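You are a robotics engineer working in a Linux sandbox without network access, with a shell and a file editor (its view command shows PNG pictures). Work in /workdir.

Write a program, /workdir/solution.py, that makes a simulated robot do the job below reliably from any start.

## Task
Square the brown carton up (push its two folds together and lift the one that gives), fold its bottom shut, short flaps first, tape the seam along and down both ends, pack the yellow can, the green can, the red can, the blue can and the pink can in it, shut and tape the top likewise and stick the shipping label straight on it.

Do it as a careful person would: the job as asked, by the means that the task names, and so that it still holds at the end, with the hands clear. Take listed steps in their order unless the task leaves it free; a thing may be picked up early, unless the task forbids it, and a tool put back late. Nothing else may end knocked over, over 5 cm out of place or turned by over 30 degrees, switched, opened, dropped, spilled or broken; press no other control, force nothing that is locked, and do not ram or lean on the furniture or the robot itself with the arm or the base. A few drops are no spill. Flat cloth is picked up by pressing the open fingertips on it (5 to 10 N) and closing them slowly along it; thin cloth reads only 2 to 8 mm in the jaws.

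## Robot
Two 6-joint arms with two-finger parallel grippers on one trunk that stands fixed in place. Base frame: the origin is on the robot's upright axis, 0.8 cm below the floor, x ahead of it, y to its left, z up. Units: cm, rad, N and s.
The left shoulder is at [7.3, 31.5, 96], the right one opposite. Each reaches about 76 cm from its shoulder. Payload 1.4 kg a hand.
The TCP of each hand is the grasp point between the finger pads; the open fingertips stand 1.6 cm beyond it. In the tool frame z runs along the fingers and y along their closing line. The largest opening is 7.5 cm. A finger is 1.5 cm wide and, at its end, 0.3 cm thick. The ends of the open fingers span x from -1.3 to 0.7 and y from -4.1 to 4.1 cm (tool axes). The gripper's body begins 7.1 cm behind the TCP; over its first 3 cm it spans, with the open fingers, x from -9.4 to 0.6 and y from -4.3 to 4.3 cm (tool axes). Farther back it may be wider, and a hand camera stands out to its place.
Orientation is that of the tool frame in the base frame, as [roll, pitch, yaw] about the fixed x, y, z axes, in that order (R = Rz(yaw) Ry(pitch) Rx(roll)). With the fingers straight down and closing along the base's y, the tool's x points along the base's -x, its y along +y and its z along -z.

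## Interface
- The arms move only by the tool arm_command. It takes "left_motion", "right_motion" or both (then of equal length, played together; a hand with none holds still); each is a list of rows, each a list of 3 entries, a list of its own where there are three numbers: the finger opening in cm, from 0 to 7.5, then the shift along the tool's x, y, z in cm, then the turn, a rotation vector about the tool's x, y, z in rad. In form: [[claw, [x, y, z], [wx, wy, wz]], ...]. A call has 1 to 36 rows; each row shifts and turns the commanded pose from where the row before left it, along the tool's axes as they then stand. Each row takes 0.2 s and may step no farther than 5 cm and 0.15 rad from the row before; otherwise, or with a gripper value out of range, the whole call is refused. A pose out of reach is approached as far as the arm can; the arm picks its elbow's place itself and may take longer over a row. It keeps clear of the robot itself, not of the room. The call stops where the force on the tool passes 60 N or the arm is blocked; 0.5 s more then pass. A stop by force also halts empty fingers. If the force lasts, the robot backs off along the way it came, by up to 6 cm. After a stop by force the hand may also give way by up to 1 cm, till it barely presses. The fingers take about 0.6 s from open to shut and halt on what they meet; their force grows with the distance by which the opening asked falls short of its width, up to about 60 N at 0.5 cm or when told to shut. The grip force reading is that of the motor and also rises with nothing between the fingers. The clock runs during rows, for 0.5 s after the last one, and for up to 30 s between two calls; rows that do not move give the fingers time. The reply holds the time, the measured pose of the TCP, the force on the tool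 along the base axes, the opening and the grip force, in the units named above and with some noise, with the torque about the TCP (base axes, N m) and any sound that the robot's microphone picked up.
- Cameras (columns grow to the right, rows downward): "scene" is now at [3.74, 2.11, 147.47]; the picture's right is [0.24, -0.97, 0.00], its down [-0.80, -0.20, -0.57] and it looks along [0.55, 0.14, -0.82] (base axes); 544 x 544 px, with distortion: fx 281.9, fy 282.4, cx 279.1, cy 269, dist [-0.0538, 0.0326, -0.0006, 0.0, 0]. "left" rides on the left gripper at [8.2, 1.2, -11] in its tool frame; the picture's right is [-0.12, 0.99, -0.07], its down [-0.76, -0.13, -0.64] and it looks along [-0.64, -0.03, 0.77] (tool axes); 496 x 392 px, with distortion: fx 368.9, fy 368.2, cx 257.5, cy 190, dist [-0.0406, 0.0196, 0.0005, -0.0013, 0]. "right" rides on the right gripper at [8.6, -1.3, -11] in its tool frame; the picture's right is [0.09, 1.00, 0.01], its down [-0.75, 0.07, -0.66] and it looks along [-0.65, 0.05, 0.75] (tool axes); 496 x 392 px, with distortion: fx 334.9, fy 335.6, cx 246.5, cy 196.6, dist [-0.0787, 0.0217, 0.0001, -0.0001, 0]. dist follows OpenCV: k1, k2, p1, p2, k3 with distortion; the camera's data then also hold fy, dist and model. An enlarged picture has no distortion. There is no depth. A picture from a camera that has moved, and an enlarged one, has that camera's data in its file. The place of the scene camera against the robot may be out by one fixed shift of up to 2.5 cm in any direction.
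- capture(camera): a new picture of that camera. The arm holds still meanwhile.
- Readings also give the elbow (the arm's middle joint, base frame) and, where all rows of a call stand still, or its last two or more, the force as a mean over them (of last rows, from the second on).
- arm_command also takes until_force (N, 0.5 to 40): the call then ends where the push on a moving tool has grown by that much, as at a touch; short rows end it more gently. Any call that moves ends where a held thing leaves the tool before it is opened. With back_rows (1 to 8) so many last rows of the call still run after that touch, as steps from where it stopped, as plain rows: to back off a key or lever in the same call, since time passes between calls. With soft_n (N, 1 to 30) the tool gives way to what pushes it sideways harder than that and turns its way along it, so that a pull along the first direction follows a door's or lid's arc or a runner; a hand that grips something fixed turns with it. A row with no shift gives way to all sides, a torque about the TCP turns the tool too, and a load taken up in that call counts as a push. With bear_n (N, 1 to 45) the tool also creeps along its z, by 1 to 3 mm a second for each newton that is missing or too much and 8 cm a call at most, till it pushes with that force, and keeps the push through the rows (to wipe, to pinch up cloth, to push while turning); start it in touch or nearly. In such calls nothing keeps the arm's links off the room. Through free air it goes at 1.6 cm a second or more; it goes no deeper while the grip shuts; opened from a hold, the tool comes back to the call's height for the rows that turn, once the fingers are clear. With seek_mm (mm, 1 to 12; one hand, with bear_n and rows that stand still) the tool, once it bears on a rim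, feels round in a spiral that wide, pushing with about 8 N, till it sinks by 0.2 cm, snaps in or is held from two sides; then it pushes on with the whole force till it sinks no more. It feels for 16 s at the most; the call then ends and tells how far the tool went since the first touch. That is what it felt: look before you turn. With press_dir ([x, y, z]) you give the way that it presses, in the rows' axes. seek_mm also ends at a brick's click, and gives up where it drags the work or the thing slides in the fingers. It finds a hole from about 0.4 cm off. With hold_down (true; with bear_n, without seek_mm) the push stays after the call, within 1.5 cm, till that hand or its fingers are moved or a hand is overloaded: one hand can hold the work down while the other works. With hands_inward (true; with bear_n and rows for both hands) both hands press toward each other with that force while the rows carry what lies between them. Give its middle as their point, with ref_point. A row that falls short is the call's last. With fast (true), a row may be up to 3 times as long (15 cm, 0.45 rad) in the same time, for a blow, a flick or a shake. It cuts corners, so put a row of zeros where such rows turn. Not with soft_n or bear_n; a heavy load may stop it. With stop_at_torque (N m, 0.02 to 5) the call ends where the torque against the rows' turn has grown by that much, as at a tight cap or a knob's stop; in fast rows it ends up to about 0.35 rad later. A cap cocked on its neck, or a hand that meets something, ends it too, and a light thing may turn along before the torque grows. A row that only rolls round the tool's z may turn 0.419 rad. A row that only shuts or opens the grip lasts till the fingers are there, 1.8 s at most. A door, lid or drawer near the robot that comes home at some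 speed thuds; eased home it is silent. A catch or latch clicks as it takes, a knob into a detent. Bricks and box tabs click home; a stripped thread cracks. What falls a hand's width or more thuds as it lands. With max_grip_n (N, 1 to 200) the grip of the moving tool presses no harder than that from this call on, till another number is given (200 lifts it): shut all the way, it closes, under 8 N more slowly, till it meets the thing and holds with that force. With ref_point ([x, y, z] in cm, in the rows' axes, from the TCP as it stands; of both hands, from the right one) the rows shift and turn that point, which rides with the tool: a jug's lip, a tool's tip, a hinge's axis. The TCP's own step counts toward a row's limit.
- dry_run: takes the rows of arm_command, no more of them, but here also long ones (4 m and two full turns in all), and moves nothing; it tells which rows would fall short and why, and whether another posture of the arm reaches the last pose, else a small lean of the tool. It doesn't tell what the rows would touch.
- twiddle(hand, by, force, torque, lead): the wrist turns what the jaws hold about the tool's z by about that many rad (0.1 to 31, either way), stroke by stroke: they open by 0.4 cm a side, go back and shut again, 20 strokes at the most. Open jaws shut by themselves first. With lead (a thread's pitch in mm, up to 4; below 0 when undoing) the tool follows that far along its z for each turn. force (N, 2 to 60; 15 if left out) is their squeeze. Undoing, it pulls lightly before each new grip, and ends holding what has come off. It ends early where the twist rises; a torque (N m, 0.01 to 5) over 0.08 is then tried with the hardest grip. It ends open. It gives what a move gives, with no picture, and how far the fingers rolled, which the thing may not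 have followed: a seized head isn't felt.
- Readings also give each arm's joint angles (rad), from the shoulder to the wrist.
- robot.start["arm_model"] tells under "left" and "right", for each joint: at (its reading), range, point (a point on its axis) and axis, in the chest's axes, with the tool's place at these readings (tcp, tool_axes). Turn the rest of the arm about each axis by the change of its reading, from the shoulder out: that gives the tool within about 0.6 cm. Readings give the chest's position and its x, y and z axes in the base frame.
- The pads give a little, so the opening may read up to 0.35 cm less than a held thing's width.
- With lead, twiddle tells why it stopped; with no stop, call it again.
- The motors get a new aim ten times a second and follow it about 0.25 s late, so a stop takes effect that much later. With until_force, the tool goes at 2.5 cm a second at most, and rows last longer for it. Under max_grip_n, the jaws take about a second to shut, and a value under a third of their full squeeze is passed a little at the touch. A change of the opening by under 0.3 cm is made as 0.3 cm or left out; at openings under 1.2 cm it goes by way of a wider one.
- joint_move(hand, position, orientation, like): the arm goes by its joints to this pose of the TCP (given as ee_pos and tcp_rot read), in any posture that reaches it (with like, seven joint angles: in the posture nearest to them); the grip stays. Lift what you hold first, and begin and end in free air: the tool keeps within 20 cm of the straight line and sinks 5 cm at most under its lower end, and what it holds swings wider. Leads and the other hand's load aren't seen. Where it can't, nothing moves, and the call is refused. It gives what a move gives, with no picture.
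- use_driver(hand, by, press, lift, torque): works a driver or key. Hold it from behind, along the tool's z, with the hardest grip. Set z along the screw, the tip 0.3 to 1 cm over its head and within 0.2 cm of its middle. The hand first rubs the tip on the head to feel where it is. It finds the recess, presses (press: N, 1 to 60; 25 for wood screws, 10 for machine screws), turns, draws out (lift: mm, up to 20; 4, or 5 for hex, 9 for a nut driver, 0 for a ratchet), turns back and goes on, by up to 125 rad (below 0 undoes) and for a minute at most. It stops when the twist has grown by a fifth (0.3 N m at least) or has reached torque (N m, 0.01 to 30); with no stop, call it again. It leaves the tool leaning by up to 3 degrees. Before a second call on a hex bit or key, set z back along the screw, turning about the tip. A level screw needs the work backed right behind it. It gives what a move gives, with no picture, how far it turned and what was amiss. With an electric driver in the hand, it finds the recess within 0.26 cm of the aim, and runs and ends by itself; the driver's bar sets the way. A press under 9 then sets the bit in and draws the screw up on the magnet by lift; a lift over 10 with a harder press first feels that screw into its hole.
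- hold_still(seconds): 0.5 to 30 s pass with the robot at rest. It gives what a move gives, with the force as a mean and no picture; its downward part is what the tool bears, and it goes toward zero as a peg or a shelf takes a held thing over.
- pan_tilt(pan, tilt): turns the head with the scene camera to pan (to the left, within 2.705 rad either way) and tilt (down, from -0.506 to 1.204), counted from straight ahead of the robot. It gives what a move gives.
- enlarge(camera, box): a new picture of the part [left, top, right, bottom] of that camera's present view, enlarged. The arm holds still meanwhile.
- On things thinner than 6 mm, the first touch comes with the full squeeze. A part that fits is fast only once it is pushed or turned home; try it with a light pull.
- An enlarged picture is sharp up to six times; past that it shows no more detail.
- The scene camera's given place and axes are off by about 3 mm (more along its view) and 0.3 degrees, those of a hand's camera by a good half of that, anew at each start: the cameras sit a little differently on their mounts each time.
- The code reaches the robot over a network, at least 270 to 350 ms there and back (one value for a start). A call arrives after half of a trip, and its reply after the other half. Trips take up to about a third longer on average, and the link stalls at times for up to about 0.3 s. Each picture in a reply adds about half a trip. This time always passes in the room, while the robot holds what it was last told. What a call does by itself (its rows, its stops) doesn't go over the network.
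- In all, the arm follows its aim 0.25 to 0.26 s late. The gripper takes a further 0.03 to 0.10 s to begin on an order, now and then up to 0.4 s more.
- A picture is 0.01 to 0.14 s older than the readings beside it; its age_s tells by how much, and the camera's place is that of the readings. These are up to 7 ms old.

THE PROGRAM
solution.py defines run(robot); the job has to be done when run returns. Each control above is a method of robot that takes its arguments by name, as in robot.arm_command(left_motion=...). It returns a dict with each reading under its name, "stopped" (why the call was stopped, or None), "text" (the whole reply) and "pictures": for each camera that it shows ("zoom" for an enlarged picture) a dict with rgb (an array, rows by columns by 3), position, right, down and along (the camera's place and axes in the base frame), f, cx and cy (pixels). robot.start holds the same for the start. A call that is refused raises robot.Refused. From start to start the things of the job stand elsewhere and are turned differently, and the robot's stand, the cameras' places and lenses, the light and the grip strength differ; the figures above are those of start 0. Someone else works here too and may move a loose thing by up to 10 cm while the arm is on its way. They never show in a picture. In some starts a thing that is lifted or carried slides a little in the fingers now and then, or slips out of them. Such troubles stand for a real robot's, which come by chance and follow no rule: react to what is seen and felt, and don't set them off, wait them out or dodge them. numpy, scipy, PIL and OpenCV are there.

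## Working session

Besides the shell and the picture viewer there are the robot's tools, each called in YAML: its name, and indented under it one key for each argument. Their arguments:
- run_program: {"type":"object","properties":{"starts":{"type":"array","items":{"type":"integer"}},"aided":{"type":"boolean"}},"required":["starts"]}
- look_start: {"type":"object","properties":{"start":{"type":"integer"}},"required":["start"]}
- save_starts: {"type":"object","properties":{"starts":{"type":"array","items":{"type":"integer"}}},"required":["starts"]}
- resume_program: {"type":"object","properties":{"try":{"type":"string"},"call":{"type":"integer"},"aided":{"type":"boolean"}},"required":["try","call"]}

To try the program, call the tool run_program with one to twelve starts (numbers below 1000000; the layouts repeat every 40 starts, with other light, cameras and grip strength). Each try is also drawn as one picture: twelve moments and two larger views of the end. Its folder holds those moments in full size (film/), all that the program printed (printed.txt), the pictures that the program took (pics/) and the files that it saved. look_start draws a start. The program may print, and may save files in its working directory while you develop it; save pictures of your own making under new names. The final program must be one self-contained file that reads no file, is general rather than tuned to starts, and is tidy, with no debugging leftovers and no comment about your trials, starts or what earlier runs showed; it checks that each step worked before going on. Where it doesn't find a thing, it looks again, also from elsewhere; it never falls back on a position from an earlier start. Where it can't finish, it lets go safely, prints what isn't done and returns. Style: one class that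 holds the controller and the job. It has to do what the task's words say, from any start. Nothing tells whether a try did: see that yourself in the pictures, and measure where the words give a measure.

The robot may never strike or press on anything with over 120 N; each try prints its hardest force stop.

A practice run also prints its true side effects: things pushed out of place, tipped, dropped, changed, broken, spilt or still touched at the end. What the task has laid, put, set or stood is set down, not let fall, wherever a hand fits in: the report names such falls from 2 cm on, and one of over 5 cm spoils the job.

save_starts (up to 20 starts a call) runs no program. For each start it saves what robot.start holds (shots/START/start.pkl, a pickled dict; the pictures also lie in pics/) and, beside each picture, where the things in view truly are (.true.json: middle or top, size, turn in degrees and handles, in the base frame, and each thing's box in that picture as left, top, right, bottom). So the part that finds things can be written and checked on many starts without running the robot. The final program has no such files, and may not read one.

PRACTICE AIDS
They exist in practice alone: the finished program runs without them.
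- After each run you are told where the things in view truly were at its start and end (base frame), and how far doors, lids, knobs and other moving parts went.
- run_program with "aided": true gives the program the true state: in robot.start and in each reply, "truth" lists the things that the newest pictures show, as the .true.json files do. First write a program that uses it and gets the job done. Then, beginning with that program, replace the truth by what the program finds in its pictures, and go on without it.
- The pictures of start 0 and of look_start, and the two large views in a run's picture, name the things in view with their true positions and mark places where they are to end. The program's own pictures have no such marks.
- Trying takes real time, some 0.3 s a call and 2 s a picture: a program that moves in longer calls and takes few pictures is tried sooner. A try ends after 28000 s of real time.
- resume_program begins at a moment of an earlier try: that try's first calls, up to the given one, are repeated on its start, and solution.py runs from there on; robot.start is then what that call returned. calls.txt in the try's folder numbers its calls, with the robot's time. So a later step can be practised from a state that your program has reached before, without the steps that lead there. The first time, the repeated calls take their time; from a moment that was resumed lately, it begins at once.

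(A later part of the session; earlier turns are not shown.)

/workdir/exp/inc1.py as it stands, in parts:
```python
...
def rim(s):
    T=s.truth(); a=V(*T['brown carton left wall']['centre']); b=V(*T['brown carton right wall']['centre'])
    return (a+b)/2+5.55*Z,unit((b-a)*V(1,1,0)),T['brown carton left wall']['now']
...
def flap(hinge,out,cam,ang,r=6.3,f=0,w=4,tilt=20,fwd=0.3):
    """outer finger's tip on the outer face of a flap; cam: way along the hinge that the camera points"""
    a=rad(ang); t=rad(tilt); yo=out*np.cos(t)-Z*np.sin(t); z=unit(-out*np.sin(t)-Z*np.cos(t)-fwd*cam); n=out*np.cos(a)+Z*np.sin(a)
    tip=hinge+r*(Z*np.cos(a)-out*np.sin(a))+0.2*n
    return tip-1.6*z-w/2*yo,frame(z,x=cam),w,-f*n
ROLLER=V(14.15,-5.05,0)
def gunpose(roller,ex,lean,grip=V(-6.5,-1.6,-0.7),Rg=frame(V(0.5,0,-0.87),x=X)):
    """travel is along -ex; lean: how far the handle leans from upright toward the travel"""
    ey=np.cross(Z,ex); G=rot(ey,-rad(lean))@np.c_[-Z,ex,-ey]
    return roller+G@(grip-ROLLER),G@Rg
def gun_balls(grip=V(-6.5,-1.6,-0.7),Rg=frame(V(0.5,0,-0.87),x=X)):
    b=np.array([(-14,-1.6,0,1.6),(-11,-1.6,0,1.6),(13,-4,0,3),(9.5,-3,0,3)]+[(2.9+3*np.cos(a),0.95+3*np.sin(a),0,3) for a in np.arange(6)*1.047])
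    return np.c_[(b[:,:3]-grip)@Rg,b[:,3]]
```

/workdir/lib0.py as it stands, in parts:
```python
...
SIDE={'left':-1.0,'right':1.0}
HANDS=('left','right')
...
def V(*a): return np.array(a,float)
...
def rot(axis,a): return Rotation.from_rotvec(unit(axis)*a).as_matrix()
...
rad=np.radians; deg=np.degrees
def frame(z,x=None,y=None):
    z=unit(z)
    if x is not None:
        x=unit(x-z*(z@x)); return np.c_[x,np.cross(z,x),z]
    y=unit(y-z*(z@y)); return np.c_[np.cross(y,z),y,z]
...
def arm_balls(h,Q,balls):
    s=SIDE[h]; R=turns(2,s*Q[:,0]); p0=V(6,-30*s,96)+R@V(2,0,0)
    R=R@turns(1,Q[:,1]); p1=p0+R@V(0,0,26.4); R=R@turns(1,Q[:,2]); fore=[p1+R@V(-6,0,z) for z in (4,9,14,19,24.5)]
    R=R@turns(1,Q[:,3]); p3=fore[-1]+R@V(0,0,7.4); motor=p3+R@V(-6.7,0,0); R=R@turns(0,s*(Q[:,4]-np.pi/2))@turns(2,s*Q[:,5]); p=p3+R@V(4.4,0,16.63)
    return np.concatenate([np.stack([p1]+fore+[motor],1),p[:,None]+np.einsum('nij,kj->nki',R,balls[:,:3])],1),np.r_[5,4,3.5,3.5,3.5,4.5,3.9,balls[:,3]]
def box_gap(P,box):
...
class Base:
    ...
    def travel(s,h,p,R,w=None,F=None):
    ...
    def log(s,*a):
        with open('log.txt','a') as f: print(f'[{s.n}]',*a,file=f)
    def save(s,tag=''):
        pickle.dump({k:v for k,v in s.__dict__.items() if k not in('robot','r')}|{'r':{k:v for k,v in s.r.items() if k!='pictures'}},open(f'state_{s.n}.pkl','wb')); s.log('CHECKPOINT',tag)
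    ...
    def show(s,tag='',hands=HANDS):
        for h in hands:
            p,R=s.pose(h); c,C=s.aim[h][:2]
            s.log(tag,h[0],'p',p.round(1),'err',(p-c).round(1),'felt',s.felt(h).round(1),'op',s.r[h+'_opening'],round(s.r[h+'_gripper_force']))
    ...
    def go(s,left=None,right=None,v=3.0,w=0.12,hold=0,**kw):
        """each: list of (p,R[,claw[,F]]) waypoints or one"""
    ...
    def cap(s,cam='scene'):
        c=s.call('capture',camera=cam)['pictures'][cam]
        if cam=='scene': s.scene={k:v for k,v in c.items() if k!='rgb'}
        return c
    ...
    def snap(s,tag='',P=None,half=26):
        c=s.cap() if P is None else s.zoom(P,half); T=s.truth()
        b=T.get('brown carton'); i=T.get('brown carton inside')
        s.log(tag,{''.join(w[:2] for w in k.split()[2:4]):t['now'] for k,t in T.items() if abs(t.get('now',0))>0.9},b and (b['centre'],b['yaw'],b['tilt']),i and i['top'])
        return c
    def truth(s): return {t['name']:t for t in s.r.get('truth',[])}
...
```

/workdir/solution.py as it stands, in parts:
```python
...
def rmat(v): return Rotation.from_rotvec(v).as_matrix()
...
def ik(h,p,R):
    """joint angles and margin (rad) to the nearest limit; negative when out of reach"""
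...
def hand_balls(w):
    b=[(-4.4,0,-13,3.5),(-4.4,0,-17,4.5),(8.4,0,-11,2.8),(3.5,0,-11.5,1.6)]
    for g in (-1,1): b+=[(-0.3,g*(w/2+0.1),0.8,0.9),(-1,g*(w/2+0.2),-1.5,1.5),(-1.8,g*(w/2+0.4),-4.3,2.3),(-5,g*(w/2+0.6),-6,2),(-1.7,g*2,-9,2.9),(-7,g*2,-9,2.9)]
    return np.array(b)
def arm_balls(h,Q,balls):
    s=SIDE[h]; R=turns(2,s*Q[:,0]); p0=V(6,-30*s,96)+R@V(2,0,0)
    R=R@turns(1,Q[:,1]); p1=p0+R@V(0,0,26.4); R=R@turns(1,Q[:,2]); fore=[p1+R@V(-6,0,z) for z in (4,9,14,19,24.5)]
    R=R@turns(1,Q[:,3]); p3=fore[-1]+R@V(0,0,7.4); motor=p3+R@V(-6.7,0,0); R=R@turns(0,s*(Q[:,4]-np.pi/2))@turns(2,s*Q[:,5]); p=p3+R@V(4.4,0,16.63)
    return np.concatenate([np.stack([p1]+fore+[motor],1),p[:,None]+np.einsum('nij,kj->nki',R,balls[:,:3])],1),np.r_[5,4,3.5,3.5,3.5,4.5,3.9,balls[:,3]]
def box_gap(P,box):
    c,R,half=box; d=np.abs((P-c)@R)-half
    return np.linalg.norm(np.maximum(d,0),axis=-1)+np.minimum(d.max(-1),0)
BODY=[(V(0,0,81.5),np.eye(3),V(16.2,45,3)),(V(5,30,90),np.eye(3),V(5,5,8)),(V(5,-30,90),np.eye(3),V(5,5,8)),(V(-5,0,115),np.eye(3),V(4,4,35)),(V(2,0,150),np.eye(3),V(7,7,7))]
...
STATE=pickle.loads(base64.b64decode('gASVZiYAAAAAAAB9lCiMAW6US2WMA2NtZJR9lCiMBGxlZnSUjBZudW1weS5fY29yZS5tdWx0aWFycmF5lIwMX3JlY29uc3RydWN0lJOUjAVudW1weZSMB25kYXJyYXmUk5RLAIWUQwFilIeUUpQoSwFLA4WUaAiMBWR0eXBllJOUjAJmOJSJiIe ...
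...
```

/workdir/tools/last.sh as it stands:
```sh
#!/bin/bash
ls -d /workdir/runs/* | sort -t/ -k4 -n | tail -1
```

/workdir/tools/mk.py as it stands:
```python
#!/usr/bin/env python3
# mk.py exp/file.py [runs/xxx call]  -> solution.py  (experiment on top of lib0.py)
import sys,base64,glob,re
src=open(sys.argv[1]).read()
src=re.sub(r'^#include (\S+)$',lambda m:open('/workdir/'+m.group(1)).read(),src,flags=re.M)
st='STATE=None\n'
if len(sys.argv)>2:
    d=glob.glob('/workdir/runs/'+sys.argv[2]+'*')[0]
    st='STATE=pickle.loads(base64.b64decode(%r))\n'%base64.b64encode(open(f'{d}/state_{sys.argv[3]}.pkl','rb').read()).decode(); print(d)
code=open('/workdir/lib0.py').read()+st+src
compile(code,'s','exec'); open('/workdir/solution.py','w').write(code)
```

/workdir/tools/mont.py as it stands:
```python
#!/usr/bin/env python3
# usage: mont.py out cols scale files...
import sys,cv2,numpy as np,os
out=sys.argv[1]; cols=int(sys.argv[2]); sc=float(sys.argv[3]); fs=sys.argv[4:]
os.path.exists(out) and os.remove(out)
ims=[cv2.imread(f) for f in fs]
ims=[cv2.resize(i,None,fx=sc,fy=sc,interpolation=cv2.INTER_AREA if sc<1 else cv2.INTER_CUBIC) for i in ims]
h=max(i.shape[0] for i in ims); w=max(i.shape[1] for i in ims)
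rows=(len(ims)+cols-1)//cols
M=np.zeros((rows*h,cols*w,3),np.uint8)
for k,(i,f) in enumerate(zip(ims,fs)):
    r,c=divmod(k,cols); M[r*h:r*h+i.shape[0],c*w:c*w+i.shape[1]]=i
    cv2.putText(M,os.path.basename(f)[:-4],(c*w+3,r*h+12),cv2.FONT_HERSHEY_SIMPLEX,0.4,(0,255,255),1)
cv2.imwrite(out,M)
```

View /tmp/m.jpg

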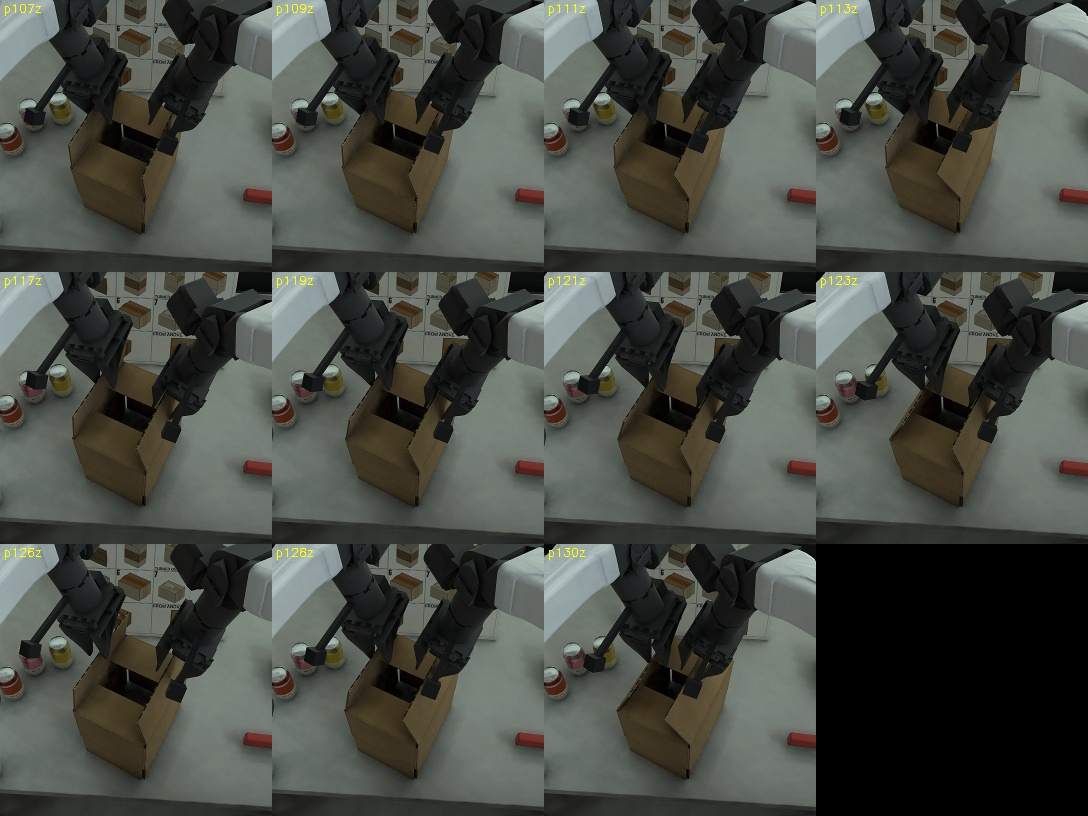

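```bash
cd /workdir && cat > exp/e30.py <<'E'
#include exp/inc1.py
def run(robot):
    s=Base(robot,STATE); z0=s.z0; c,ex,a=rim(s); M=c; ey=np.cross(Z,ex)
    P=lambda h,a,r=6.3,f=0,w=None:flap(c-7.6*ey*SIDE[h],-ey*SIDE[h],-ex,a,r,f,np.interp(a,[60,80],[3.5,0]) if w is None else w,20,0.25 if h=='left' else 0.1)
    away=lambda h,t,d:(t[0]-ey*SIDE[h]*d,)+t[1:]
    s.go(left=(s.aim['left'][0]+3*Z-5*ex,None))
    for h in HANDS: s.travel(h,*away(h,P(h,0,9),1.5)[:3])
    h,o='right','left'; F=lambda a:np.interp(a,[0,15,80,95],[0,5,5,8])
    s.go(**{h:[away(h,P(h,0),1.2),P(h,0)],o:[away(o,P(o,0,3.5),0.8),P(o,0,3.5)]},v=1.5)
    for A in ((15,30,45),(60,70,80,90,95)):
        s.go(**{h:[away(h,P(h,a,6.3,F(a)),-0.7*np.cos(rad(a))) for a in A],o:[P(o,0,3.5,F(a)*max(0,np.cos(rad(a)))) for a in A]},v=0.8); s.show(); s.snap(h+str(A[-1]),M)
    s.go(right=[P(h,a,6.3,0,0) for a in (75,60,45,30)]+[P(h,20,3.2,0,0)],left=[away(o,P(o,0,3.5),1),away(o,P(o,0),1.2)],v=2); s.snap('free',M)
    s.go(right=[P(h,a,3.2,f,0) for a,f in ((45,2),(60,6),(75,9),(92,14))],left=P(o,0),v=0.8); s.show(); s.snap('anchor',M)
    A0=P(h,92,3.2,14,0); h,o=o,h
    for A in ((15,30,45),(60,70,80,90,95)):
        s.go(**{h:[away(h,P(h,a,6.3,F(a)),-1.0*np.cos(rad(a))) for a in A],o:[A0[:3]+(A0[3]+ey*F(a)*max(0,np.cos(rad(a))),) for a in A]},v=0.8); s.show(); s.snap(h+str(A[-1]),M)
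    s.go(left=[P(h,a,6.3,0,0) for a in (75,60,45,30)]+[P(h,20,9,0,0)],right=[P(o,a,3.2,0,0) for a in (75,60,45,30)]+[P(o,0,9,0,0)],v=2); s.snap('free',M); s.save()
    c,ex,a=rim(s); s.c,s.ex=c,ex; ey=np.cross(Z,ex)
    s.travel('right',V(25,-28,100),frame(V(0.5,0,-0.87),x=-X),5)
    H=lambda z,w,f=0:flap(c-7.5*ex+w/2*ey+z*Z,ey,-ex,90,0,f,w,0,0.27)
    s.go(left=[H(8,7.5),H(8,7.5),H(8,7.5),H(3.6,7.5),H(2,6.3,4),H(1,5.7,8),H(0,5.5,18)],v=1); s.show(); s.snap('hold',M); s.cap(); s.save()
E
tools/mk.py exp/e30.py 048 101
```

```text
/workdir/runs/048_start18
```

resume_program:
  try: "048_start18"
  call: 101
  aided: true

```text
start 18: the program crashed; ended at 188 s after 13 calls; force stops 0; side effects: order box back bottom is still touched; order box front bottom is still touched; picture: runs/052_start18/film.png
truly, at the start (base frame, cm): brown carton middle [42.5, 0.7, 73.6], turned -96.0 degrees; yellow can middle [58.5, 15.8, 77.7], turned 12.0 degrees; brown carton inside top [37.6, 1.2, 81.3], turned -96.0 degrees; green can middle [29.7, 30.5, 77.7], turned 168.0 degrees; red can middle [50.8, 28.5, 77.7], turned -164.0 degrees; blue can middle [43.2, 36.8, 77.7], turned 90.0 degrees; pink can middle [58.2, 24.2, 77.7], turned -165.0 degrees; shipping label middle [49.8, -45.8, 80.9], turned -96.0 degrees; red tape gun middle [33.6, -42.0, 76.3], turned -100.0 degrees; label feeder middle [52.3, -46.0, 77.2], turned -96.0 degrees; brown carton right bottom flap middle [31.7, -16.3, 73.9], turned to -0.0 degrees (shut 90.0, open 0.0); brown carton right wall middle [40.7, -17.2, 73.9], turned to 2.0 degrees (shut 90.0, open 0.0); brown carton back bottom flap middle [31.6, -13.2, 74.5], turned to 0.0 degrees (shut 90.0, open 0.0); brown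 carton back wall middle [41.0, -14.2, 74.5], turned to 178.0 degrees (shut 90.0, open 0.0); brown carton right top flap middle [49.6, -18.1, 73.9], turned to -0.0 degrees (shut 90.0, open 0.0); brown carton back top flap middle [50.3, -15.2, 74.5], turned to 0.0 degrees (shut 90.0, open 0.0)
truly, at the end (base frame, cm): brown carton middle [36.8, -8.0, 86.6], turned -27.0 degrees; yellow can middle [60.0, 16.8, 77.7], turned 11.0 degrees; brown carton inside top [40.2, -1.1, 91.5], turned -27.0 degrees; green can middle [29.7, 30.5, 77.7], turned 168.0 degrees; red can middle [50.8, 28.5, 77.7], turned -164.0 degrees; pink can middle [58.2, 24.2, 77.7], turned -165.0 degrees; shipping label middle [49.8, -45.8, 80.9], turned -96.0 degrees; brown carton front bottom flap middle [38.5, -4.5, 92.1], turned to 90.4 degrees (shut 90.0, open 0.0); brown carton back bottom flap middle [43.6, 4.1, 95.7], turned to 23.2 degrees (shut 90.0, open 0.0); brown carton right bottom flap middle [46.7, -4.2, 91.6], turned to 92.7 degrees (shut 90.0, open 0.0); brown carton left bottom flap middle [34.3, 1.7, 91.6], turned to 92.7 degrees (shut 90.0, open 0.0); brown carton back wall middle [44.2, 5.5, 86.6], turned to 92.6 degrees (shut 90.0, open 0.0); brown carton right wall middle [50.1, -6.0, 86.6], turned to 87.4 degrees (shut 90.0, open 0.0); brown carton left wall middle [31.0, 3.6, 86.6], turned to 87.4 degrees (shut 90.0, open 0.0); brown carton front top flap middle [36.8, -7.8, 77.2], turned to 2.1 degrees (shut 90.0, open 0.0); brown carton right top flap middle [50.1, -6.0, 77.6], turned to 0.0 degrees (shut 90.0, open 0.0)
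truly, parts that move: brown carton right bottom flap turns from 90 (shut) to 0 (open) degrees: -0 at the start, -0 to 95.2 on the way, 92.7 at the end; brown carton right wall turns from 90 (shut) to 0 (open) degrees: 2 at the start, 2 to 87.4 on the way, 87.4 at the end; brown carton back bottom flap turns from 90 (shut) to 0 (open) degrees: 0 at the start, 0 to 23.2 on the way, 23.2 at the end; brown carton back wall turns from 90 (shut) to 0 (open) degrees: 178 at the start, 92.6 to 178 on the way, 92.6 at the end; brown carton right top flap turns from 90 (shut) to 0 (open) degrees: -0 at the start, -0 to -0 on the way, 0 at the end; brown carton back top flap turns from 90 (shut) to 0 (open) degrees: 0 at the start, 0 to 0.9 on the way, 0.9 at the end; brown carton front bottom flap turns from 90 (shut) to 0 (open) degrees: -0.7 at the start, -0.7 to 90.4 on the way, 90.4 at the end; brown carton left bottom flap turns from 90 (shut) to 0 (open) degrees: 94.9 at the start, 92.7 to 94.9 on the way, 92.7 at the end
Traceback (most recent call last):
  File "solution.py", line 335, in run
    s.go(**{h:[away(h,P(h,a,6.3,F(a)),-1.0*np.cos(rad(a))) for a in A],o:[A0[:3]+(A0[3]+ey*F(a)*max(0,np.cos(rad(a))),) for a in A]},v=0.8); s.show(); s.snap(h+str(A[-1]),M)
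    ~~~~^^^^^^^^^^^^^^^^^^^^^^^^^^^^^^^^^^^^^^^^^^^^^^^^^^^^^^^^^^^^^^^^^^^^^^^^^^^^^^^^^^^^^^^^^^^^^^^^^^^^^^^^^^^^^^^^^^^^^^^^^^^^^^^^^^^
  File "solution.py", line 196, in go
    return s.play(paths,**kw)
           ~~~~~~^^^^^^^^^^^^
  File "solution.py", line 174, in play
    if s.short: raise RuntimeError('short')
                ^^^^^^^^^^^^^^^^^^^^^^^^^^^
RuntimeError: short
```

```bash
cd /workdir && d=$(tools/last.sh) && cut -c1-230 $d/log.txt && tools/mont.py /tmp/m.jpg 4 0.5 $d/p*z.jpg
```

```text
[106]  l p [42.7  4.5 97.7] err [-0.2 -0.3  0. ] felt [-1.3 -2.5  1. ] op 3.55 1
[106]  r p [39.4 -3.2 99.3] err [-0.1 -0.2  0.4] felt [ 1.9  4.2 -5. ] op 3.52 1
[107] right45 {'babo': 8.5, 'frbo': 38.3, 'ribo': 94.8, 'lebo': 94.9, 'bawa': 92.6, 'lewa': 87.4, 'riwa': 87.4} ([37.2, -7.6, 86.6], -25.0, 90) [40.5, -0.6, 91.5]
[108]  l p [42.8  4.5 97.7] err [-0.1 -0.3  0. ] felt [0.1 0.7 0.9] op 3.52 0
[108]  r p [39.2 -3.  94.1] err [-0.1  0.2  0.8] felt [  0.4  -0.  -10.3] op 0.0 40
[109] right95 {'babo': 3.3, 'frbo': 90.4, 'ribo': 92.7, 'lebo': 92.7, 'bawa': 92.6, 'riwa': 87.4, 'lewa': 87.4} ([35.5, -9.2, 86.6], -29.0, 90) [39.2, -2.5, 91.5]
[111] free {'frbo': 47.9, 'babo': 1.5, 'ribo': 92.7, 'lebo': 92.7, 'bawa': 92.6, 'riwa': 87.4, 'lewa': 87.4} ([35.9, -9.1, 86.6], -27.0, 90) [39.4, -2.3, 91.5]
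[112]  l p [ 43.1   4.7 100. ] err [ 0.2 -0.1 -0.5] felt [ 0.1 -0.   0. ] op 3.52 0
[112]  r p [38.2 -5.6 94. ] err [0.2 0.2 0.2] felt [ -0.2  -0.5 -14.5] op 0.0 40
[113] anchor {'frbo': 90.4, 'babo': 1.5, 'ribo': 92.7, 'lebo': 92.7, 'bawa': 92.6, 'riwa': 87.4, 'lewa': 87.4, 'frto': 1.1} ([36.8, -7.8, 86.6], -27.0, 90) [40.3, -1.0, 91.5]
[114] TEXT left hand out of reach, approached as far as the arm can: row 7 (row 7: the arm would meet the other arm; short by 0.3 cm and 0.0 rad)
```

View /tmp/m.jpg

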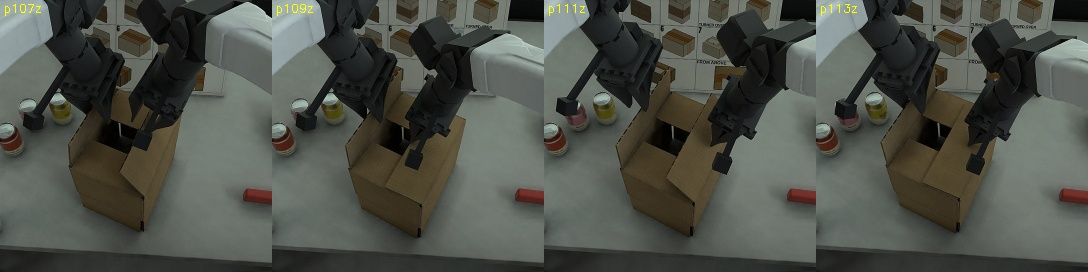

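```bash
cd /workdir && cat > tools/fake.py <<'E'
#!/usr/bin/env python3
# kinematic pre-check of an experiment build (solution.py on lib0): clearance and joint margins of commanded poses
import os,sys,runpy
os.makedirs('/tmp/fk',exist_ok=True); os.chdir('/tmp/fk')
G={}; exec(open('/workdir/solution.py').read(),G); globals().update(G)
def call(s,name,**kw):
    s.n+=1
    if name=='arm_command':
        n=len(next(v for k,v in kw.items() if 'motion' in k)); out=[]
        for i in range(n):
            Q=[]; m=[]
            for h in HANDS:
                if h+'_motion' in kw:
                    w,d,o=kw[h+'_motion'][i]; p,R,_=s.fk_[h]; s.fk_[h]=(p+R@d,R@rmat(o),w)
                q,mm=ik(h,*s.fk_[h][:2]); m.append(mm); Q.append(arm_balls(h,q[None],hand_balls(s.fk_[h][2])))
            g=np.linalg.norm(Q[0][0][0][:,None]-Q[1][0][0],axis=-1)-Q[0][1][:,None]-Q[1][1]
            out.append((g.min(),min((box_gap(P,b)-r).min() for P,r in Q for b in BODY),*m,*np.unravel_index(g.argmin(),g.shape)))
        out=np.array(out)
        if out[:,:2].min()<1 or out[:,2:4].min()<0.1: print(s.n,'gap,body,margins',out[:,:4].min(0),'pair',out[out[:,0].argmin(),4:],out[:,0].round(1) if out[:,0].min()<0 else '')
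    for h in HANDS:
        s.r[h+'_ee_pos']=s.aim[h][0]; s.r[h+'_tcp_rot']=Rotation.from_matrix(s.aim[h][1]).as_euler('xyz')
    return {'stopped':None}
B=G['Base']; B.call=call; B.short=False; init=B.__init__
def ini(s,r,st):
    init(s,r,st); s.fk_={h:s.cmd[h]+(s.aim[h][2],) for h in HANDS}
B.__init__=ini; B.snap=B.cap=B.zoom=B.show=B.save=lambda *a,**k:None; B.log=lambda s,*a:'UNREACH' in str(a[0]) and print(s.n,*a)
class R: start={}
G['run'](R())
E
chmod +x tools/fake.py; tools/fake.py
```

```text
102 gap,body,margins [7.94 8.56 0.02 0.45] pair [6. 6.] 
103 gap,body,margins [13.21  8.56  0.02  0.45] pair [6. 6.] 
104 gap,body,margins [10.47 10.9   0.02  0.37] pair [11. 17.] 
106 gap,body,margins [-0.58 17.75  0.33  0.5 ] pair [11. 17.] [ 5.1  2.8  0.6  0.2 -0.2 -0.6 -0.5]
107 gap,body,margins [-0.19 17.08  0.33  0.58] pair [11. 18.] [-0.2  0.2  1.9  2.6  3.5  4.2  4.1  4.1  4.4]
110 gap,body,margins [ 0.48 15.1   0.21  0.67] pair [14.  6.] 
111 gap,body,margins [ 0.18 14.89  0.35  0.65] pair [16.  6.] 
```

```bash
cd /workdir && sed -i 's/4.5,3.9,balls/4.5,4.7,balls/' lib0.py && python3 - <<'E'
s=open('exp/e30.py').read()
s=s.replace("else w,20,0.25 if h=='left' else 0.1)","else w,np.interp(a,[0,45],[18,26]) if h=='left' else 28,0.25 if h=='left' else 0.2)")
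open('exp/e30.py','w').write(s)
E
tools/mk.py exp/e30.py 048 101; tools/fake.py
```

```text
/workdir/runs/048_start18
102 gap,body,margins [6.34 8.56 0.02 0.45] pair [6. 6.] 
102 UNREACHABLE travel left [ 43.49   6.02 103.17] [0.45 0.75 0.59 1.54 1.27 0.08] -0.008441309033886846
103 gap,body,margins [11.54  8.56  0.02  0.45] pair [6. 6.] 
104 gap,body,margins [10.49 10.37  0.02  0.49] pair [11. 17.] 
106 gap,body,margins [-0.26 17.72  0.33  0.76] pair [11. 17.] [ 5.2  3.   0.9  0.4  0.1 -0.  -0.3]
107 gap,body,margins [ 0.66 14.15  0.33  0.82] pair [11. 18.] 
```

resume_program:
  try: "048_start18"
  call: 101
  aided: true

```text
start 18: the program ran to its end; ended at 204 s after 22 calls; force stops 0; side effects: order box back bottom is still touched; order box front bottom is still touched; picture: runs/053_start18/film.png
truly, at the start (base frame, cm): brown carton middle [42.5, 0.7, 73.6], turned -96.0 degrees; yellow can middle [58.5, 15.8, 77.7], turned 12.0 degrees; brown carton inside top [37.6, 1.2, 81.3], turned -96.0 degrees; green can middle [29.7, 30.5, 77.7], turned 168.0 degrees; red can middle [50.8, 28.5, 77.7], turned -164.0 degrees; blue can middle [43.2, 36.8, 77.7], turned 90.0 degrees; pink can middle [58.2, 24.2, 77.7], turned -165.0 degrees; shipping label middle [49.8, -45.8, 80.9], turned -96.0 degrees; red tape gun middle [33.6, -42.0, 76.3], turned -100.0 degrees; label feeder middle [52.3, -46.0, 77.2], turned -96.0 degrees; brown carton right bottom flap middle [31.7, -16.3, 73.9], turned to -0.0 degrees (shut 90.0, open 0.0); brown carton right wall middle [40.7, -17.2, 73.9], turned to 2.0 degrees (shut 90.0, open 0.0); brown carton back bottom flap middle [31.6, -13.2, 74.5], turned to 0.0 degrees (shut 90.0, open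 0.0); brown carton back wall middle [41.0, -14.2, 74.5], turned to 178.0 degrees (shut 90.0, open 0.0); brown carton right top flap middle [49.6, -18.1, 73.9], turned to -0.0 degrees (shut 90.0, open 0.0); brown carton back top flap middle [50.3, -15.2, 74.5], turned to 0.0 degrees (shut 90.0, open 0.0)
truly, at the end (base frame, cm): brown carton middle [37.1, -7.1, 86.6], turned -27.0 degrees; brown carton inside top [40.5, -0.2, 91.5], turned -27.0 degrees; green can middle [29.7, 30.5, 77.7], turned 168.0 degrees; red can middle [50.8, 28.5, 77.7], turned -164.0 degrees; blue can middle [43.2, 36.8, 77.7], turned 90.0 degrees; shipping label middle [49.8, -45.8, 80.9], turned -96.0 degrees; brown carton left bottom flap middle [34.6, 2.6, 91.6], turned to 92.7 degrees (shut 90.0, open 0.0); brown carton left wall middle [31.3, 4.5, 86.6], turned to 87.4 degrees (shut 90.0, open 0.0); brown carton back bottom flap middle [42.9, 2.9, 92.6], turned to 83.2 degrees (shut 90.0, open 0.0); brown carton front bottom flap middle [38.8, -3.7, 92.1], turned to 90.4 degrees (shut 90.0, open 0.0); brown carton back wall middle [44.6, 6.3, 86.6], turned to 92.6 degrees (shut 90.0, open 0.0); brown carton right bottom flap middle [47.0, -3.4, 91.6], turned to 92.6 degrees (shut 90.0, open 0.0); brown carton left top flap middle [31.3, 4.5, 77.6], turned to 0.1 degrees (shut 90.0, open 0.0); brown carton back top flap middle [44.6, 6.3, 77.2], turned to 0.8 degrees (shut 90.0, open 0.0); brown carton right wall middle [50.4, -5.2, 86.6], turned to 87.4 degrees (shut 90.0, open 0.0); brown carton front top flap middle [37.1, -7.1, 77.2], turned to -0.0 degrees (shut 90.0, open 0.0)
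truly, parts that move: brown carton right bottom flap turns from 90 (shut) to 0 (open) degrees: -0 at the start, -0 to 95.2 on the way, 92.6 at the end; brown carton right wall turns from 90 (shut) to 0 (open) degrees: 2 at the start, 2 to 87.4 on the way, 87.4 at the end; brown carton back bottom flap turns from 90 (shut) to 0 (open) degrees: 0 at the start, 0 to 90.4 on the way, 83.2 at the end; brown carton back wall turns from 90 (shut) to 0 (open) degrees: 178 at the start, 92.6 to 178 on the way, 92.6 at the end; brown carton right top flap turns from 90 (shut) to 0 (open) degrees: -0 at the start, -0 to -0 on the way, -0 at the end; brown carton back top flap turns from 90 (shut) to 0 (open) degrees: 0 at the start, 0 to 1.1 on the way, 0.8 at the end; brown carton front bottom flap turns from 90 (shut) to 0 (open) degrees: -0.7 at the start, -0.7 to 90.4 on the way, 90.4 at the end; brown carton left bottom flap turns from 90 (shut) to 0 (open) degrees: 94.9 at the start, 92.7 to 94.9 on the way, 92.7 at the end
```

```bash
cd /workdir && d=$(tools/last.sh) && cut -c1-230 $d/log.txt && tools/mont.py /tmp/m.jpg 4 0.5 $d/p*z.jpg
```

```text
[102] UNREACHABLE travel left [ 43.49   6.02 103.17] [0.45 0.75 0.59 1.54 1.27 0.08] -0.008441309033886846
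[106]  l p [42.6  4.3 97.6] err [-0.3 -0.4 -0. ] felt [-1.3 -2.2  1.3] op 3.55 2
[106]  r p [39.  -3.1 99.2] err [-0.2 -0.   0.3] felt [ 1.9  3.5 -4. ] op 3.51 1
[107] right45 {'babo': 8.1, 'frbo': 41.6, 'lebo': 94.9, 'bawa': 92.6, 'ribo': 94.7, 'lewa': 87.4, 'riwa': 87.4} ([37.0, -7.6, 86.6], -25.0, 90) [40.3, -0.7, 91.5]
[108]  l p [42.9  4.7 97.6] err [ 0.1 -0.  -0.1] felt [-0.3  0.2  1.5] op 3.54 0
[108]  r p [39.1 -2.9 94.1] err [-0.   0.3  0.9] felt [  1.    0.4 -11.3] op 0.0 41
[109] right95 {'babo': 4.5, 'frbo': 90.4, 'lebo': 92.9, 'ribo': 92.8, 'bawa': 92.6, 'lewa': 87.4, 'riwa': 87.4} ([37.0, -7.5, 86.6], -26.0, 90) [40.3, -0.5, 91.5]
[111] free {'babo': 4.5, 'frbo': 47.9, 'lebo': 92.9, 'ribo': 92.8, 'bawa': 92.6, 'lewa': 87.4, 'riwa': 87.4} ([37.1, -7.3, 86.6], -26.0, 90) [40.5, -0.4, 91.5]
[112]  l p [ 43.1   4.8 100.3] err [ 0.3  0.1 -0.2] felt [ 0.  -0.7 -0.9] op 3.54 1
[112]  r p [37.  -6.3 94. ] err [-0.8 -0.3  0.4] felt [  2.5   2.4 -17.7] op 0.0 41
[113] anchor {'frbo': 87.0, 'babo': 4.9, 'lebo': 92.9, 'ribo': 92.8, 'bawa': 92.6, 'lewa': 87.4, 'riwa': 87.4, 'frto': -1.1} ([37.2, -7.1, 86.6], -26.0, 90) [40.6, -0.2, 91.5]
[114]  l p [41.4  1.3 98.5] err [ 0.7  1.1 -0.4] felt [-2.4 -5.5 -2.1] op 3.57 2
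[114]  r p [37.2 -6.  94. ] err [-0.6 -0.1  0.4] felt [  3.1   4.1 -16.4] op 0.0 40
[115] left45 {'frbo': 90.4, 'babo': 51.8, 'lebo': 92.8, 'ribo': 92.7, 'bawa': 92.6, 'lewa': 87.4, 'riwa': 87.4, 'frto': -2.2} ([37.3, -7.0, 86.6], -26.0, 90) [40.6, -0.1, 91.5]
[116]  l p [41.4  1.3 94.4] err [0.5 0.7 1.2] felt [  0.2  -2.6 -11.5] op 0.0 41
[116]  r p [37.1 -6.1 93.9] err [-0.7 -0.2  0.3] felt [  1.7   1.1 -16.4] op 0.0 41
[117] left95 {'babo': 90.4, 'frbo': 90.4, 'lebo': 92.8, 'ribo': 92.7, 'bawa': 92.6, 'lewa': 87.4, 'riwa': 87.4, 'frto': -2.4} ([37.3, -7.0, 86.6], -26.0, 90) [40.6, -0.1, 91.5]
[119] free {'babo': 48.6, 'frbo': 52.7, 'lebo': 92.7, 'ribo': 92.7, 'bawa': 92.6, 'lewa': 87.4, 'riwa': 87.4, 'bato': 1.1} ([37.0, -7.3, 86.6], -26.0, 90) [40.4, -0.4, 91.5]
[119] CHECKPOINT 
[121]  l p [33.4  3.2 94.2] err [-0.1  0.2  0.3] felt [  0.3  -0.7 -19.6] op 5.61 0
[121]  r p [ 25.  -28.  100.1] err [-0.  -0.   0.1] felt [ 0.6  0.1 -1.2] op 5.04 0
[122] hold {'lebo': 92.7, 'lewa': 87.4, 'babo': 83.2, 'frbo': 90.4, 'bawa': 92.6, 'ribo': 92.6} ([37.1, -7.1, 86.6], -27.0, 90) [40.5, -0.2, 91.5]
[123] CHECKPOINT 
```

View /tmp/m.jpg

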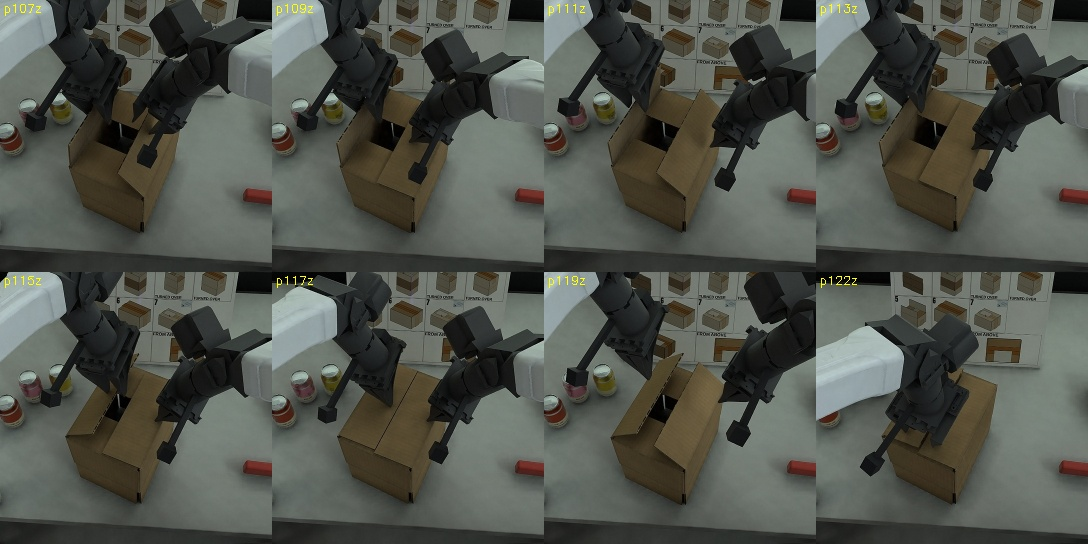

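```bash
cd /workdir && cat > exp/e31.py <<'E'
#include exp/inc1.py
def run(robot):
    s=Base(robot,STATE); z0=s.z0; c,ex,a=rim(s); s.c,s.ex=c,ex; M=c; ey=np.cross(Z,ex); R=('right',)
    G=rot(Z,rad(-100)); g=V(33.6,-42,76.3)
    grip=V(-6.5,-1.6,-0.7); Rg=frame(V(0.5,0,-0.87),x=X)
    print(ik('right',g+G@grip,G@Rg))
    s.travel('right',g+G@grip+10*Z,G@Rg,5); s.go(right=(g+G@grip,G@Rg),v=2); s.go(right=(None,None,0),hold=3); s.show('grip',R)
    s.load['right']=(5,Rg.T@(V(2,-0.5,0)-grip)); s.point['right']=Rg.T@(ROLLER-grip); s.carried={'right':gun_balls()}; del s.world['gun']
    s.go(right=(g+G@grip+15*Z,None),v=1.5); s.show('lift',R)
    s.travel('right',*gunpose(V(42,-22,96),X,0)); s.show('up',R); s.snap('up',V(42,-22,101),10); s.log(s.truth().get('red tape gun')); s.cap('right'); s.save()
    s.travel('right',*gunpose(V(48,-18,116),rot(Z,-0.5)@X,70)); s.snap('up',V(48,-18,116),7);  s.log(s.truth().get('red tape gun'))
    G=frame(V(-1,0.3,1),x=Y+0.5*X); P=V(32,-14,122); print(ik('right',P+G@(grip-ROLLER),G@Rg))
    s.travel('right',P+G@(grip-ROLLER),G@Rg); s.snap('side',P,6); s.snap('side',P-G@V(8,-4,0),14)
E
tools/mk.py exp/e31.py 053 123; tools/fake.py
```

```text
/workdir/runs/053_start18
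(array([ 0.22,  0.68,  2.16,  0.52,  2.05, -1.12]), np.float64(0.8930330442691456))
127 UNREACHABLE travel right [ 45.45 -21.3  116.65] [-0.09  0.77  0.24  2.29  0.53 -1.75] -0.7504753388350185
128 gap,body,margins [12.33 13.58  0.52  0.  ] pair [6. 6.] 
129 gap,body,margins [15.05  6.39  0.52  0.  ] pair [ 5. 17.] 
(array([-1.22, -0.48,  1.77,  1.86,  0.59,  0.53]), np.float64(-0.32040842798973257))
129 UNREACHABLE travel right [ 22.81 -32.22 117.26] [-1.22 -0.48  1.77  1.86  0.59  0.53] -0.32040842798973257
130 gap,body,margins [14.9   7.8   0.52  0.02] pair [ 5. 17.] 
```

resume_program:
  try: "053_start18"
  call: 123
  aided: true

```text
start 18: the program ran to its end; ended at 232 s after 12 calls; force stops 0; side effects: order box back bottom is still touched; order box front bottom is still touched; order gun is still touched; picture: runs/054_start18/film.png
truly, at the start (base frame, cm): brown carton middle [42.5, 0.7, 73.6], turned -96.0 degrees; yellow can middle [58.5, 15.8, 77.7], turned 12.0 degrees; brown carton inside top [37.6, 1.2, 81.3], turned -96.0 degrees; green can middle [29.7, 30.5, 77.7], turned 168.0 degrees; red can middle [50.8, 28.5, 77.7], turned -164.0 degrees; blue can middle [43.2, 36.8, 77.7], turned 90.0 degrees; pink can middle [58.2, 24.2, 77.7], turned -165.0 degrees; shipping label middle [49.8, -45.8, 80.9], turned -96.0 degrees; red tape gun middle [33.6, -42.0, 76.3], turned -100.0 degrees; label feeder middle [52.3, -46.0, 77.2], turned -96.0 degrees; brown carton right bottom flap middle [31.7, -16.3, 73.9], turned to -0.0 degrees (shut 90.0, open 0.0); brown carton right wall middle [40.7, -17.2, 73.9], turned to 2.0 degrees (shut 90.0, open 0.0); brown carton back bottom flap middle [31.6, -13.2, 74.5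], turned to 0.0 degrees (shut 90.0, open 0.0); brown carton back wall middle [41.0, -14.2, 74.5], turned to 178.0 degrees (shut 90.0, open 0.0); brown carton right top flap middle [49.6, -18.1, 73.9], turned to -0.0 degrees (shut 90.0, open 0.0); brown carton back top flap middle [50.3, -15.2, 74.5], turned to 0.0 degrees (shut 90.0, open 0.0)
truly, at the end (base frame, cm): brown carton middle [37.0, -7.1, 86.6], turned -27.0 degrees; brown carton inside top [40.5, -0.3, 91.5], turned -27.0 degrees; green can middle [29.7, 30.5, 77.7], turned 168.0 degrees; red can middle [50.8, 28.5, 77.7], turned -164.0 degrees; blue can middle [43.2, 36.8, 77.7], turned 90.0 degrees; shipping label middle [49.8, -45.8, 80.9], turned -96.0 degrees; brown carton left bottom flap middle [34.6, 2.6, 91.6], turned to 92.7 degrees (shut 90.0, open 0.0); brown carton left wall middle [31.3, 4.4, 86.6], turned to 87.4 degrees (shut 90.0, open 0.0); brown carton back bottom flap middle [42.9, 2.9, 92.6], turned to 83.2 degrees (shut 90.0, open 0.0); brown carton front bottom flap middle [38.8, -3.7, 92.1], turned to 90.4 degrees (shut 90.0, open 0.0); red tape gun middle [26.9, -30.7, 114.4], turned 63.0 degrees; brown carton back wall middle [44.6, 6.3, 86.6], turned to 92.6 degrees (shut 90.0, open 0.0); brown carton right bottom flap middle [47.0, -3.4, 91.6], turned to 92.6 degrees (shut 90.0, open 0.0); brown carton left top flap middle [31.3, 4.4, 77.6], turned to 0.1 degrees (shut 90.0, open 0.0); brown carton back top flap middle [44.6, 6.2, 77.2], turned to 0.6 degrees (shut 90.0, open 0.0); brown carton right wall middle [50.3, -5.3, 86.6], turned to 87.4 degrees (shut 90.0, open 0.0)
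truly, parts that move: brown carton right bottom flap turns from 90 (shut) to 0 (open) degrees: -0 at the start, -0 to 95.2 on the way, 92.6 at the end; brown carton right wall turns from 90 (shut) to 0 (open) degrees: 2 at the start, 2 to 87.4 on the way, 87.4 at the end; brown carton back bottom flap turns from 90 (shut) to 0 (open) degrees: 0 at the start, 0 to 90.4 on the way, 83.2 at the end; brown carton back wall turns from 90 (shut) to 0 (open) degrees: 178 at the start, 92.6 to 178 on the way, 92.6 at the end; brown carton right top flap turns from 90 (shut) to 0 (open) degrees: -0 at the start, -0 to -0 on the way, -0 at the end; brown carton back top flap turns from 90 (shut) to 0 (open) degrees: 0 at the start, 0 to 1.1 on the way, 0.6 at the end; brown carton front bottom flap turns from 90 (shut) to 0 (open) degrees: -0.7 at the start, -0.7 to 90.4 on the way, 90.4 at the end; brown carton left bottom flap turns from 90 (shut) to 0 (open) degrees: 94.9 at the start, 92.7 to 94.9 on the way, 92.7 at the end
(array([ 0.22,  0.68,  2.16,  0.52,  2.05, -1.12]), np.float64(0.8930330442691456))
(array([-1.22, -0.48,  1.77,  1.86,  0.59,  0.53]), np.float64(-0.32040842798973257))
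```

```bash
cd /workdir && d=$(tools/last.sh) && cut -c1-300 $d/log.txt && tools/mont.py /tmp/m.jpg 3 0.85 $d/p*.jpg
```

```text
[126] grip r p [ 32.9 -35.2  75.6] err [-0.2  0.1 -0. ] felt [-0.2 -1.  -1. ] op 2.17 53
[127] lift r p [ 33.  -35.4  90.8] err [-0.1 -0.1  0.2] felt [-0.3 -0.9 -0.8] op 2.17 53
[127] UNREACHABLE travel right [ 45.45 -21.3  116.65] [-0.09  0.77  0.24  2.29  0.53 -1.75] -0.7504753388350185
[128] up r p [ 57.  -22.3 115. ] err [ 0.6  0.  -2.3] felt [-7.  -2.8  8.6] op 2.17 53
[129] up {'lebo': 92.7, 'lewa': 87.4, 'babo': 83.2, 'frbo': 90.4, 'bawa': 92.6, 'ribo': 92.6, 'riwa': 87.4} ([37.0, -7.1, 86.6], -27.0, 90) [40.5, -0.3, 91.5]
[129] {'name': 'red tape gun', 'centre': [61.9, -22.9, 109.5], 'size': [30.7, 12.5, 5.8], 'yaw': -4.0, 'tilt': 88, 'foot_top_z': [93.2, 125.8], 'handles': [[55.2, -22.5, 116.2]]}
[130] CHECKPOINT 
[132] up {'lebo': 92.7, 'lewa': 87.4, 'babo': 83.2, 'frbo': 90.4, 'bawa': 92.6, 'ribo': 92.6} ([37.0, -7.1, 86.6], -27.0, 90) [40.5, -0.3, 91.5]
[132] {'name': 'red tape gun', 'centre': [38.2, -12.5, 124.8], 'size': [30.7, 12.5, 5.8], 'yaw': -28.0, 'tilt': 90, 'foot_top_z': [113.3, 136.3], 'handles': [[30.0, -8.1, 126.6]]}
[132] UNREACHABLE travel right [ 22.81 -32.22 117.26] [-1.22 -0.48  1.77  1.86  0.59  0.53] -0.32040842798973257
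[134] side {'lebo': 92.7, 'lewa': 87.4, 'babo': 83.2, 'frbo': 90.4, 'bawa': 92.6, 'ribo': 92.6} ([37.0, -7.1, 86.6], -27.0, 90) [40.5, -0.3, 91.5]
[135] side {'lebo': 92.7, 'lewa': 87.4, 'babo': 83.2, 'frbo': 90.4, 'bawa': 92.6, 'ribo': 92.6} ([37.0, -7.1, 86.6], -27.0, 90) [40.5, -0.3, 91.5]
```

View /tmp/m.jpg

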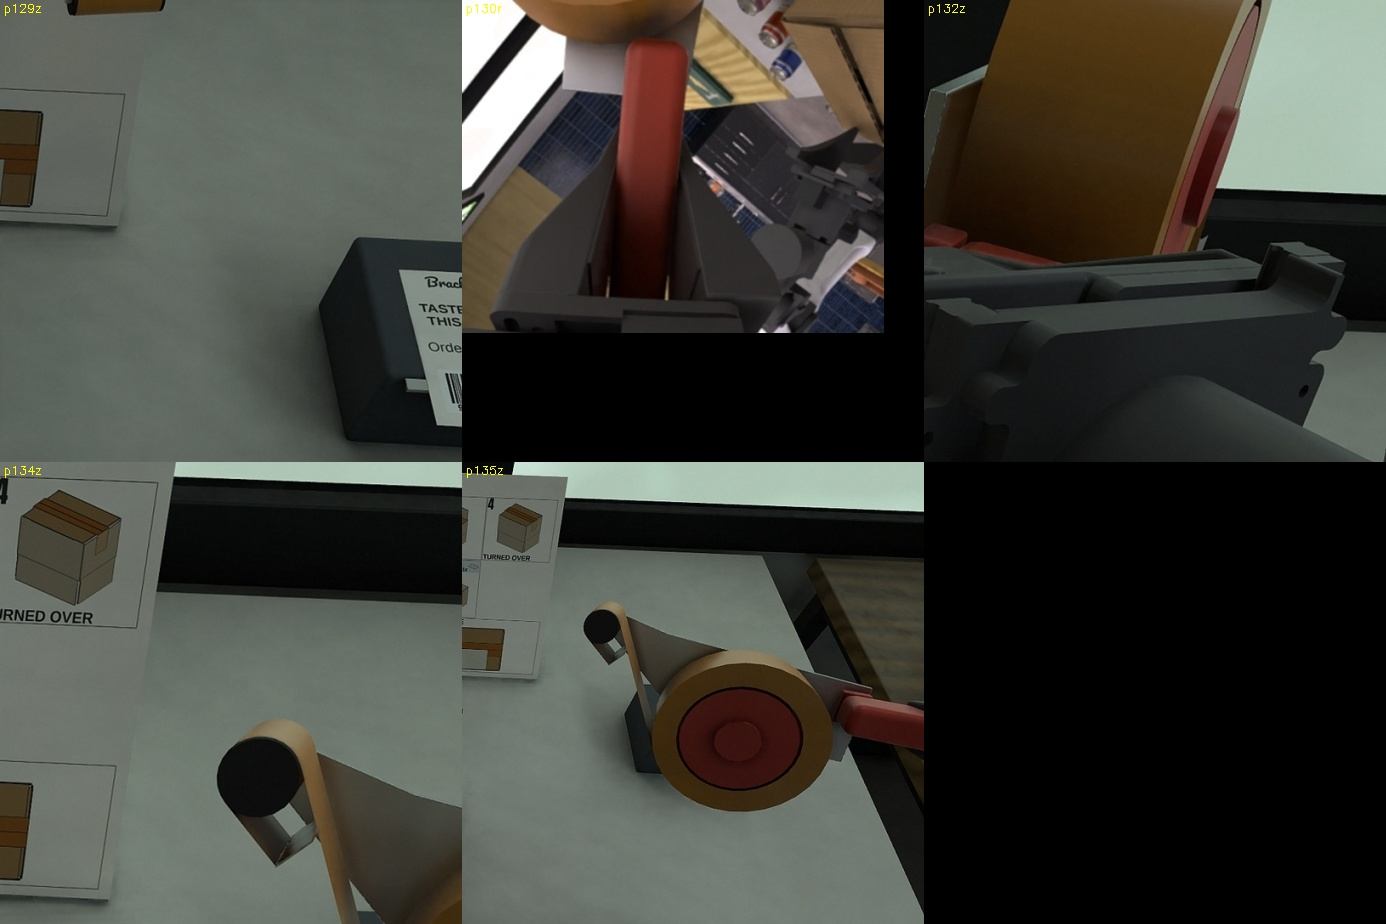

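```bash
cd /workdir && cat > exp/e32.py <<'E'
#include exp/inc1.py
def run(robot):
    s=Base(robot,STATE); z0=s.z0; c,ex=s.c,s.ex; M=c+6*ex; ey=np.cross(Z,ex); R=('right',)
    s.world['carton']=(c-9.3*Z,np.c_[ex,ey,Z],V(11,8,9.5))
    G=lambda x,z,l,fx=0,fz=0:gunpose(c+x*ex+z*Z,ex,l)+(0,fx*ex+fz*Z)
    s.travel('right',*G(14.5,2,8)[:2]); s.go(right=[G(14,-6,0),G(12.2,-6,0)],v=1.5); s.show(); s.snap('before',M,20); s.log(s.truth().get('red tape gun'),s.aim['right'][0]); s.save()
    s.go(right=G(11.8,-6,0,-7),v=0.5,hold=3); s.show('press')
    for z in (-5,-4,-2,0):
        s.go(right=G(11.8,z,0,-7),v=0.4); s.show('up%d'%z,R)
    s.snap('edge',M,20)
    s.go(right=[G(10.6+1.2*np.cos(a),0.2+1.2*np.sin(a),0,-7*np.cos(a),-7*np.sin(a)) for a in rad([30,60,90])],v=0.4); s.show('over',R)
    for x in (8,5,3):
        s.go(right=G(x,1.4,0,0,-7),v=0.4); s.show('top%d'%x,R)
    s.snap('top',M,14); s.cap('left'); s.save()
E
tools/mk.py exp/e32.py 054 130; tools/fake.py
```

```text
/workdir/runs/054_start18
131 gap,body,margins [13.92 13.58  0.52  0.  ] pair [ 6. 21.] 
138 gap,body,margins [ 7.39 13.58  0.52  0.09] pair [ 6. 17.] 
```

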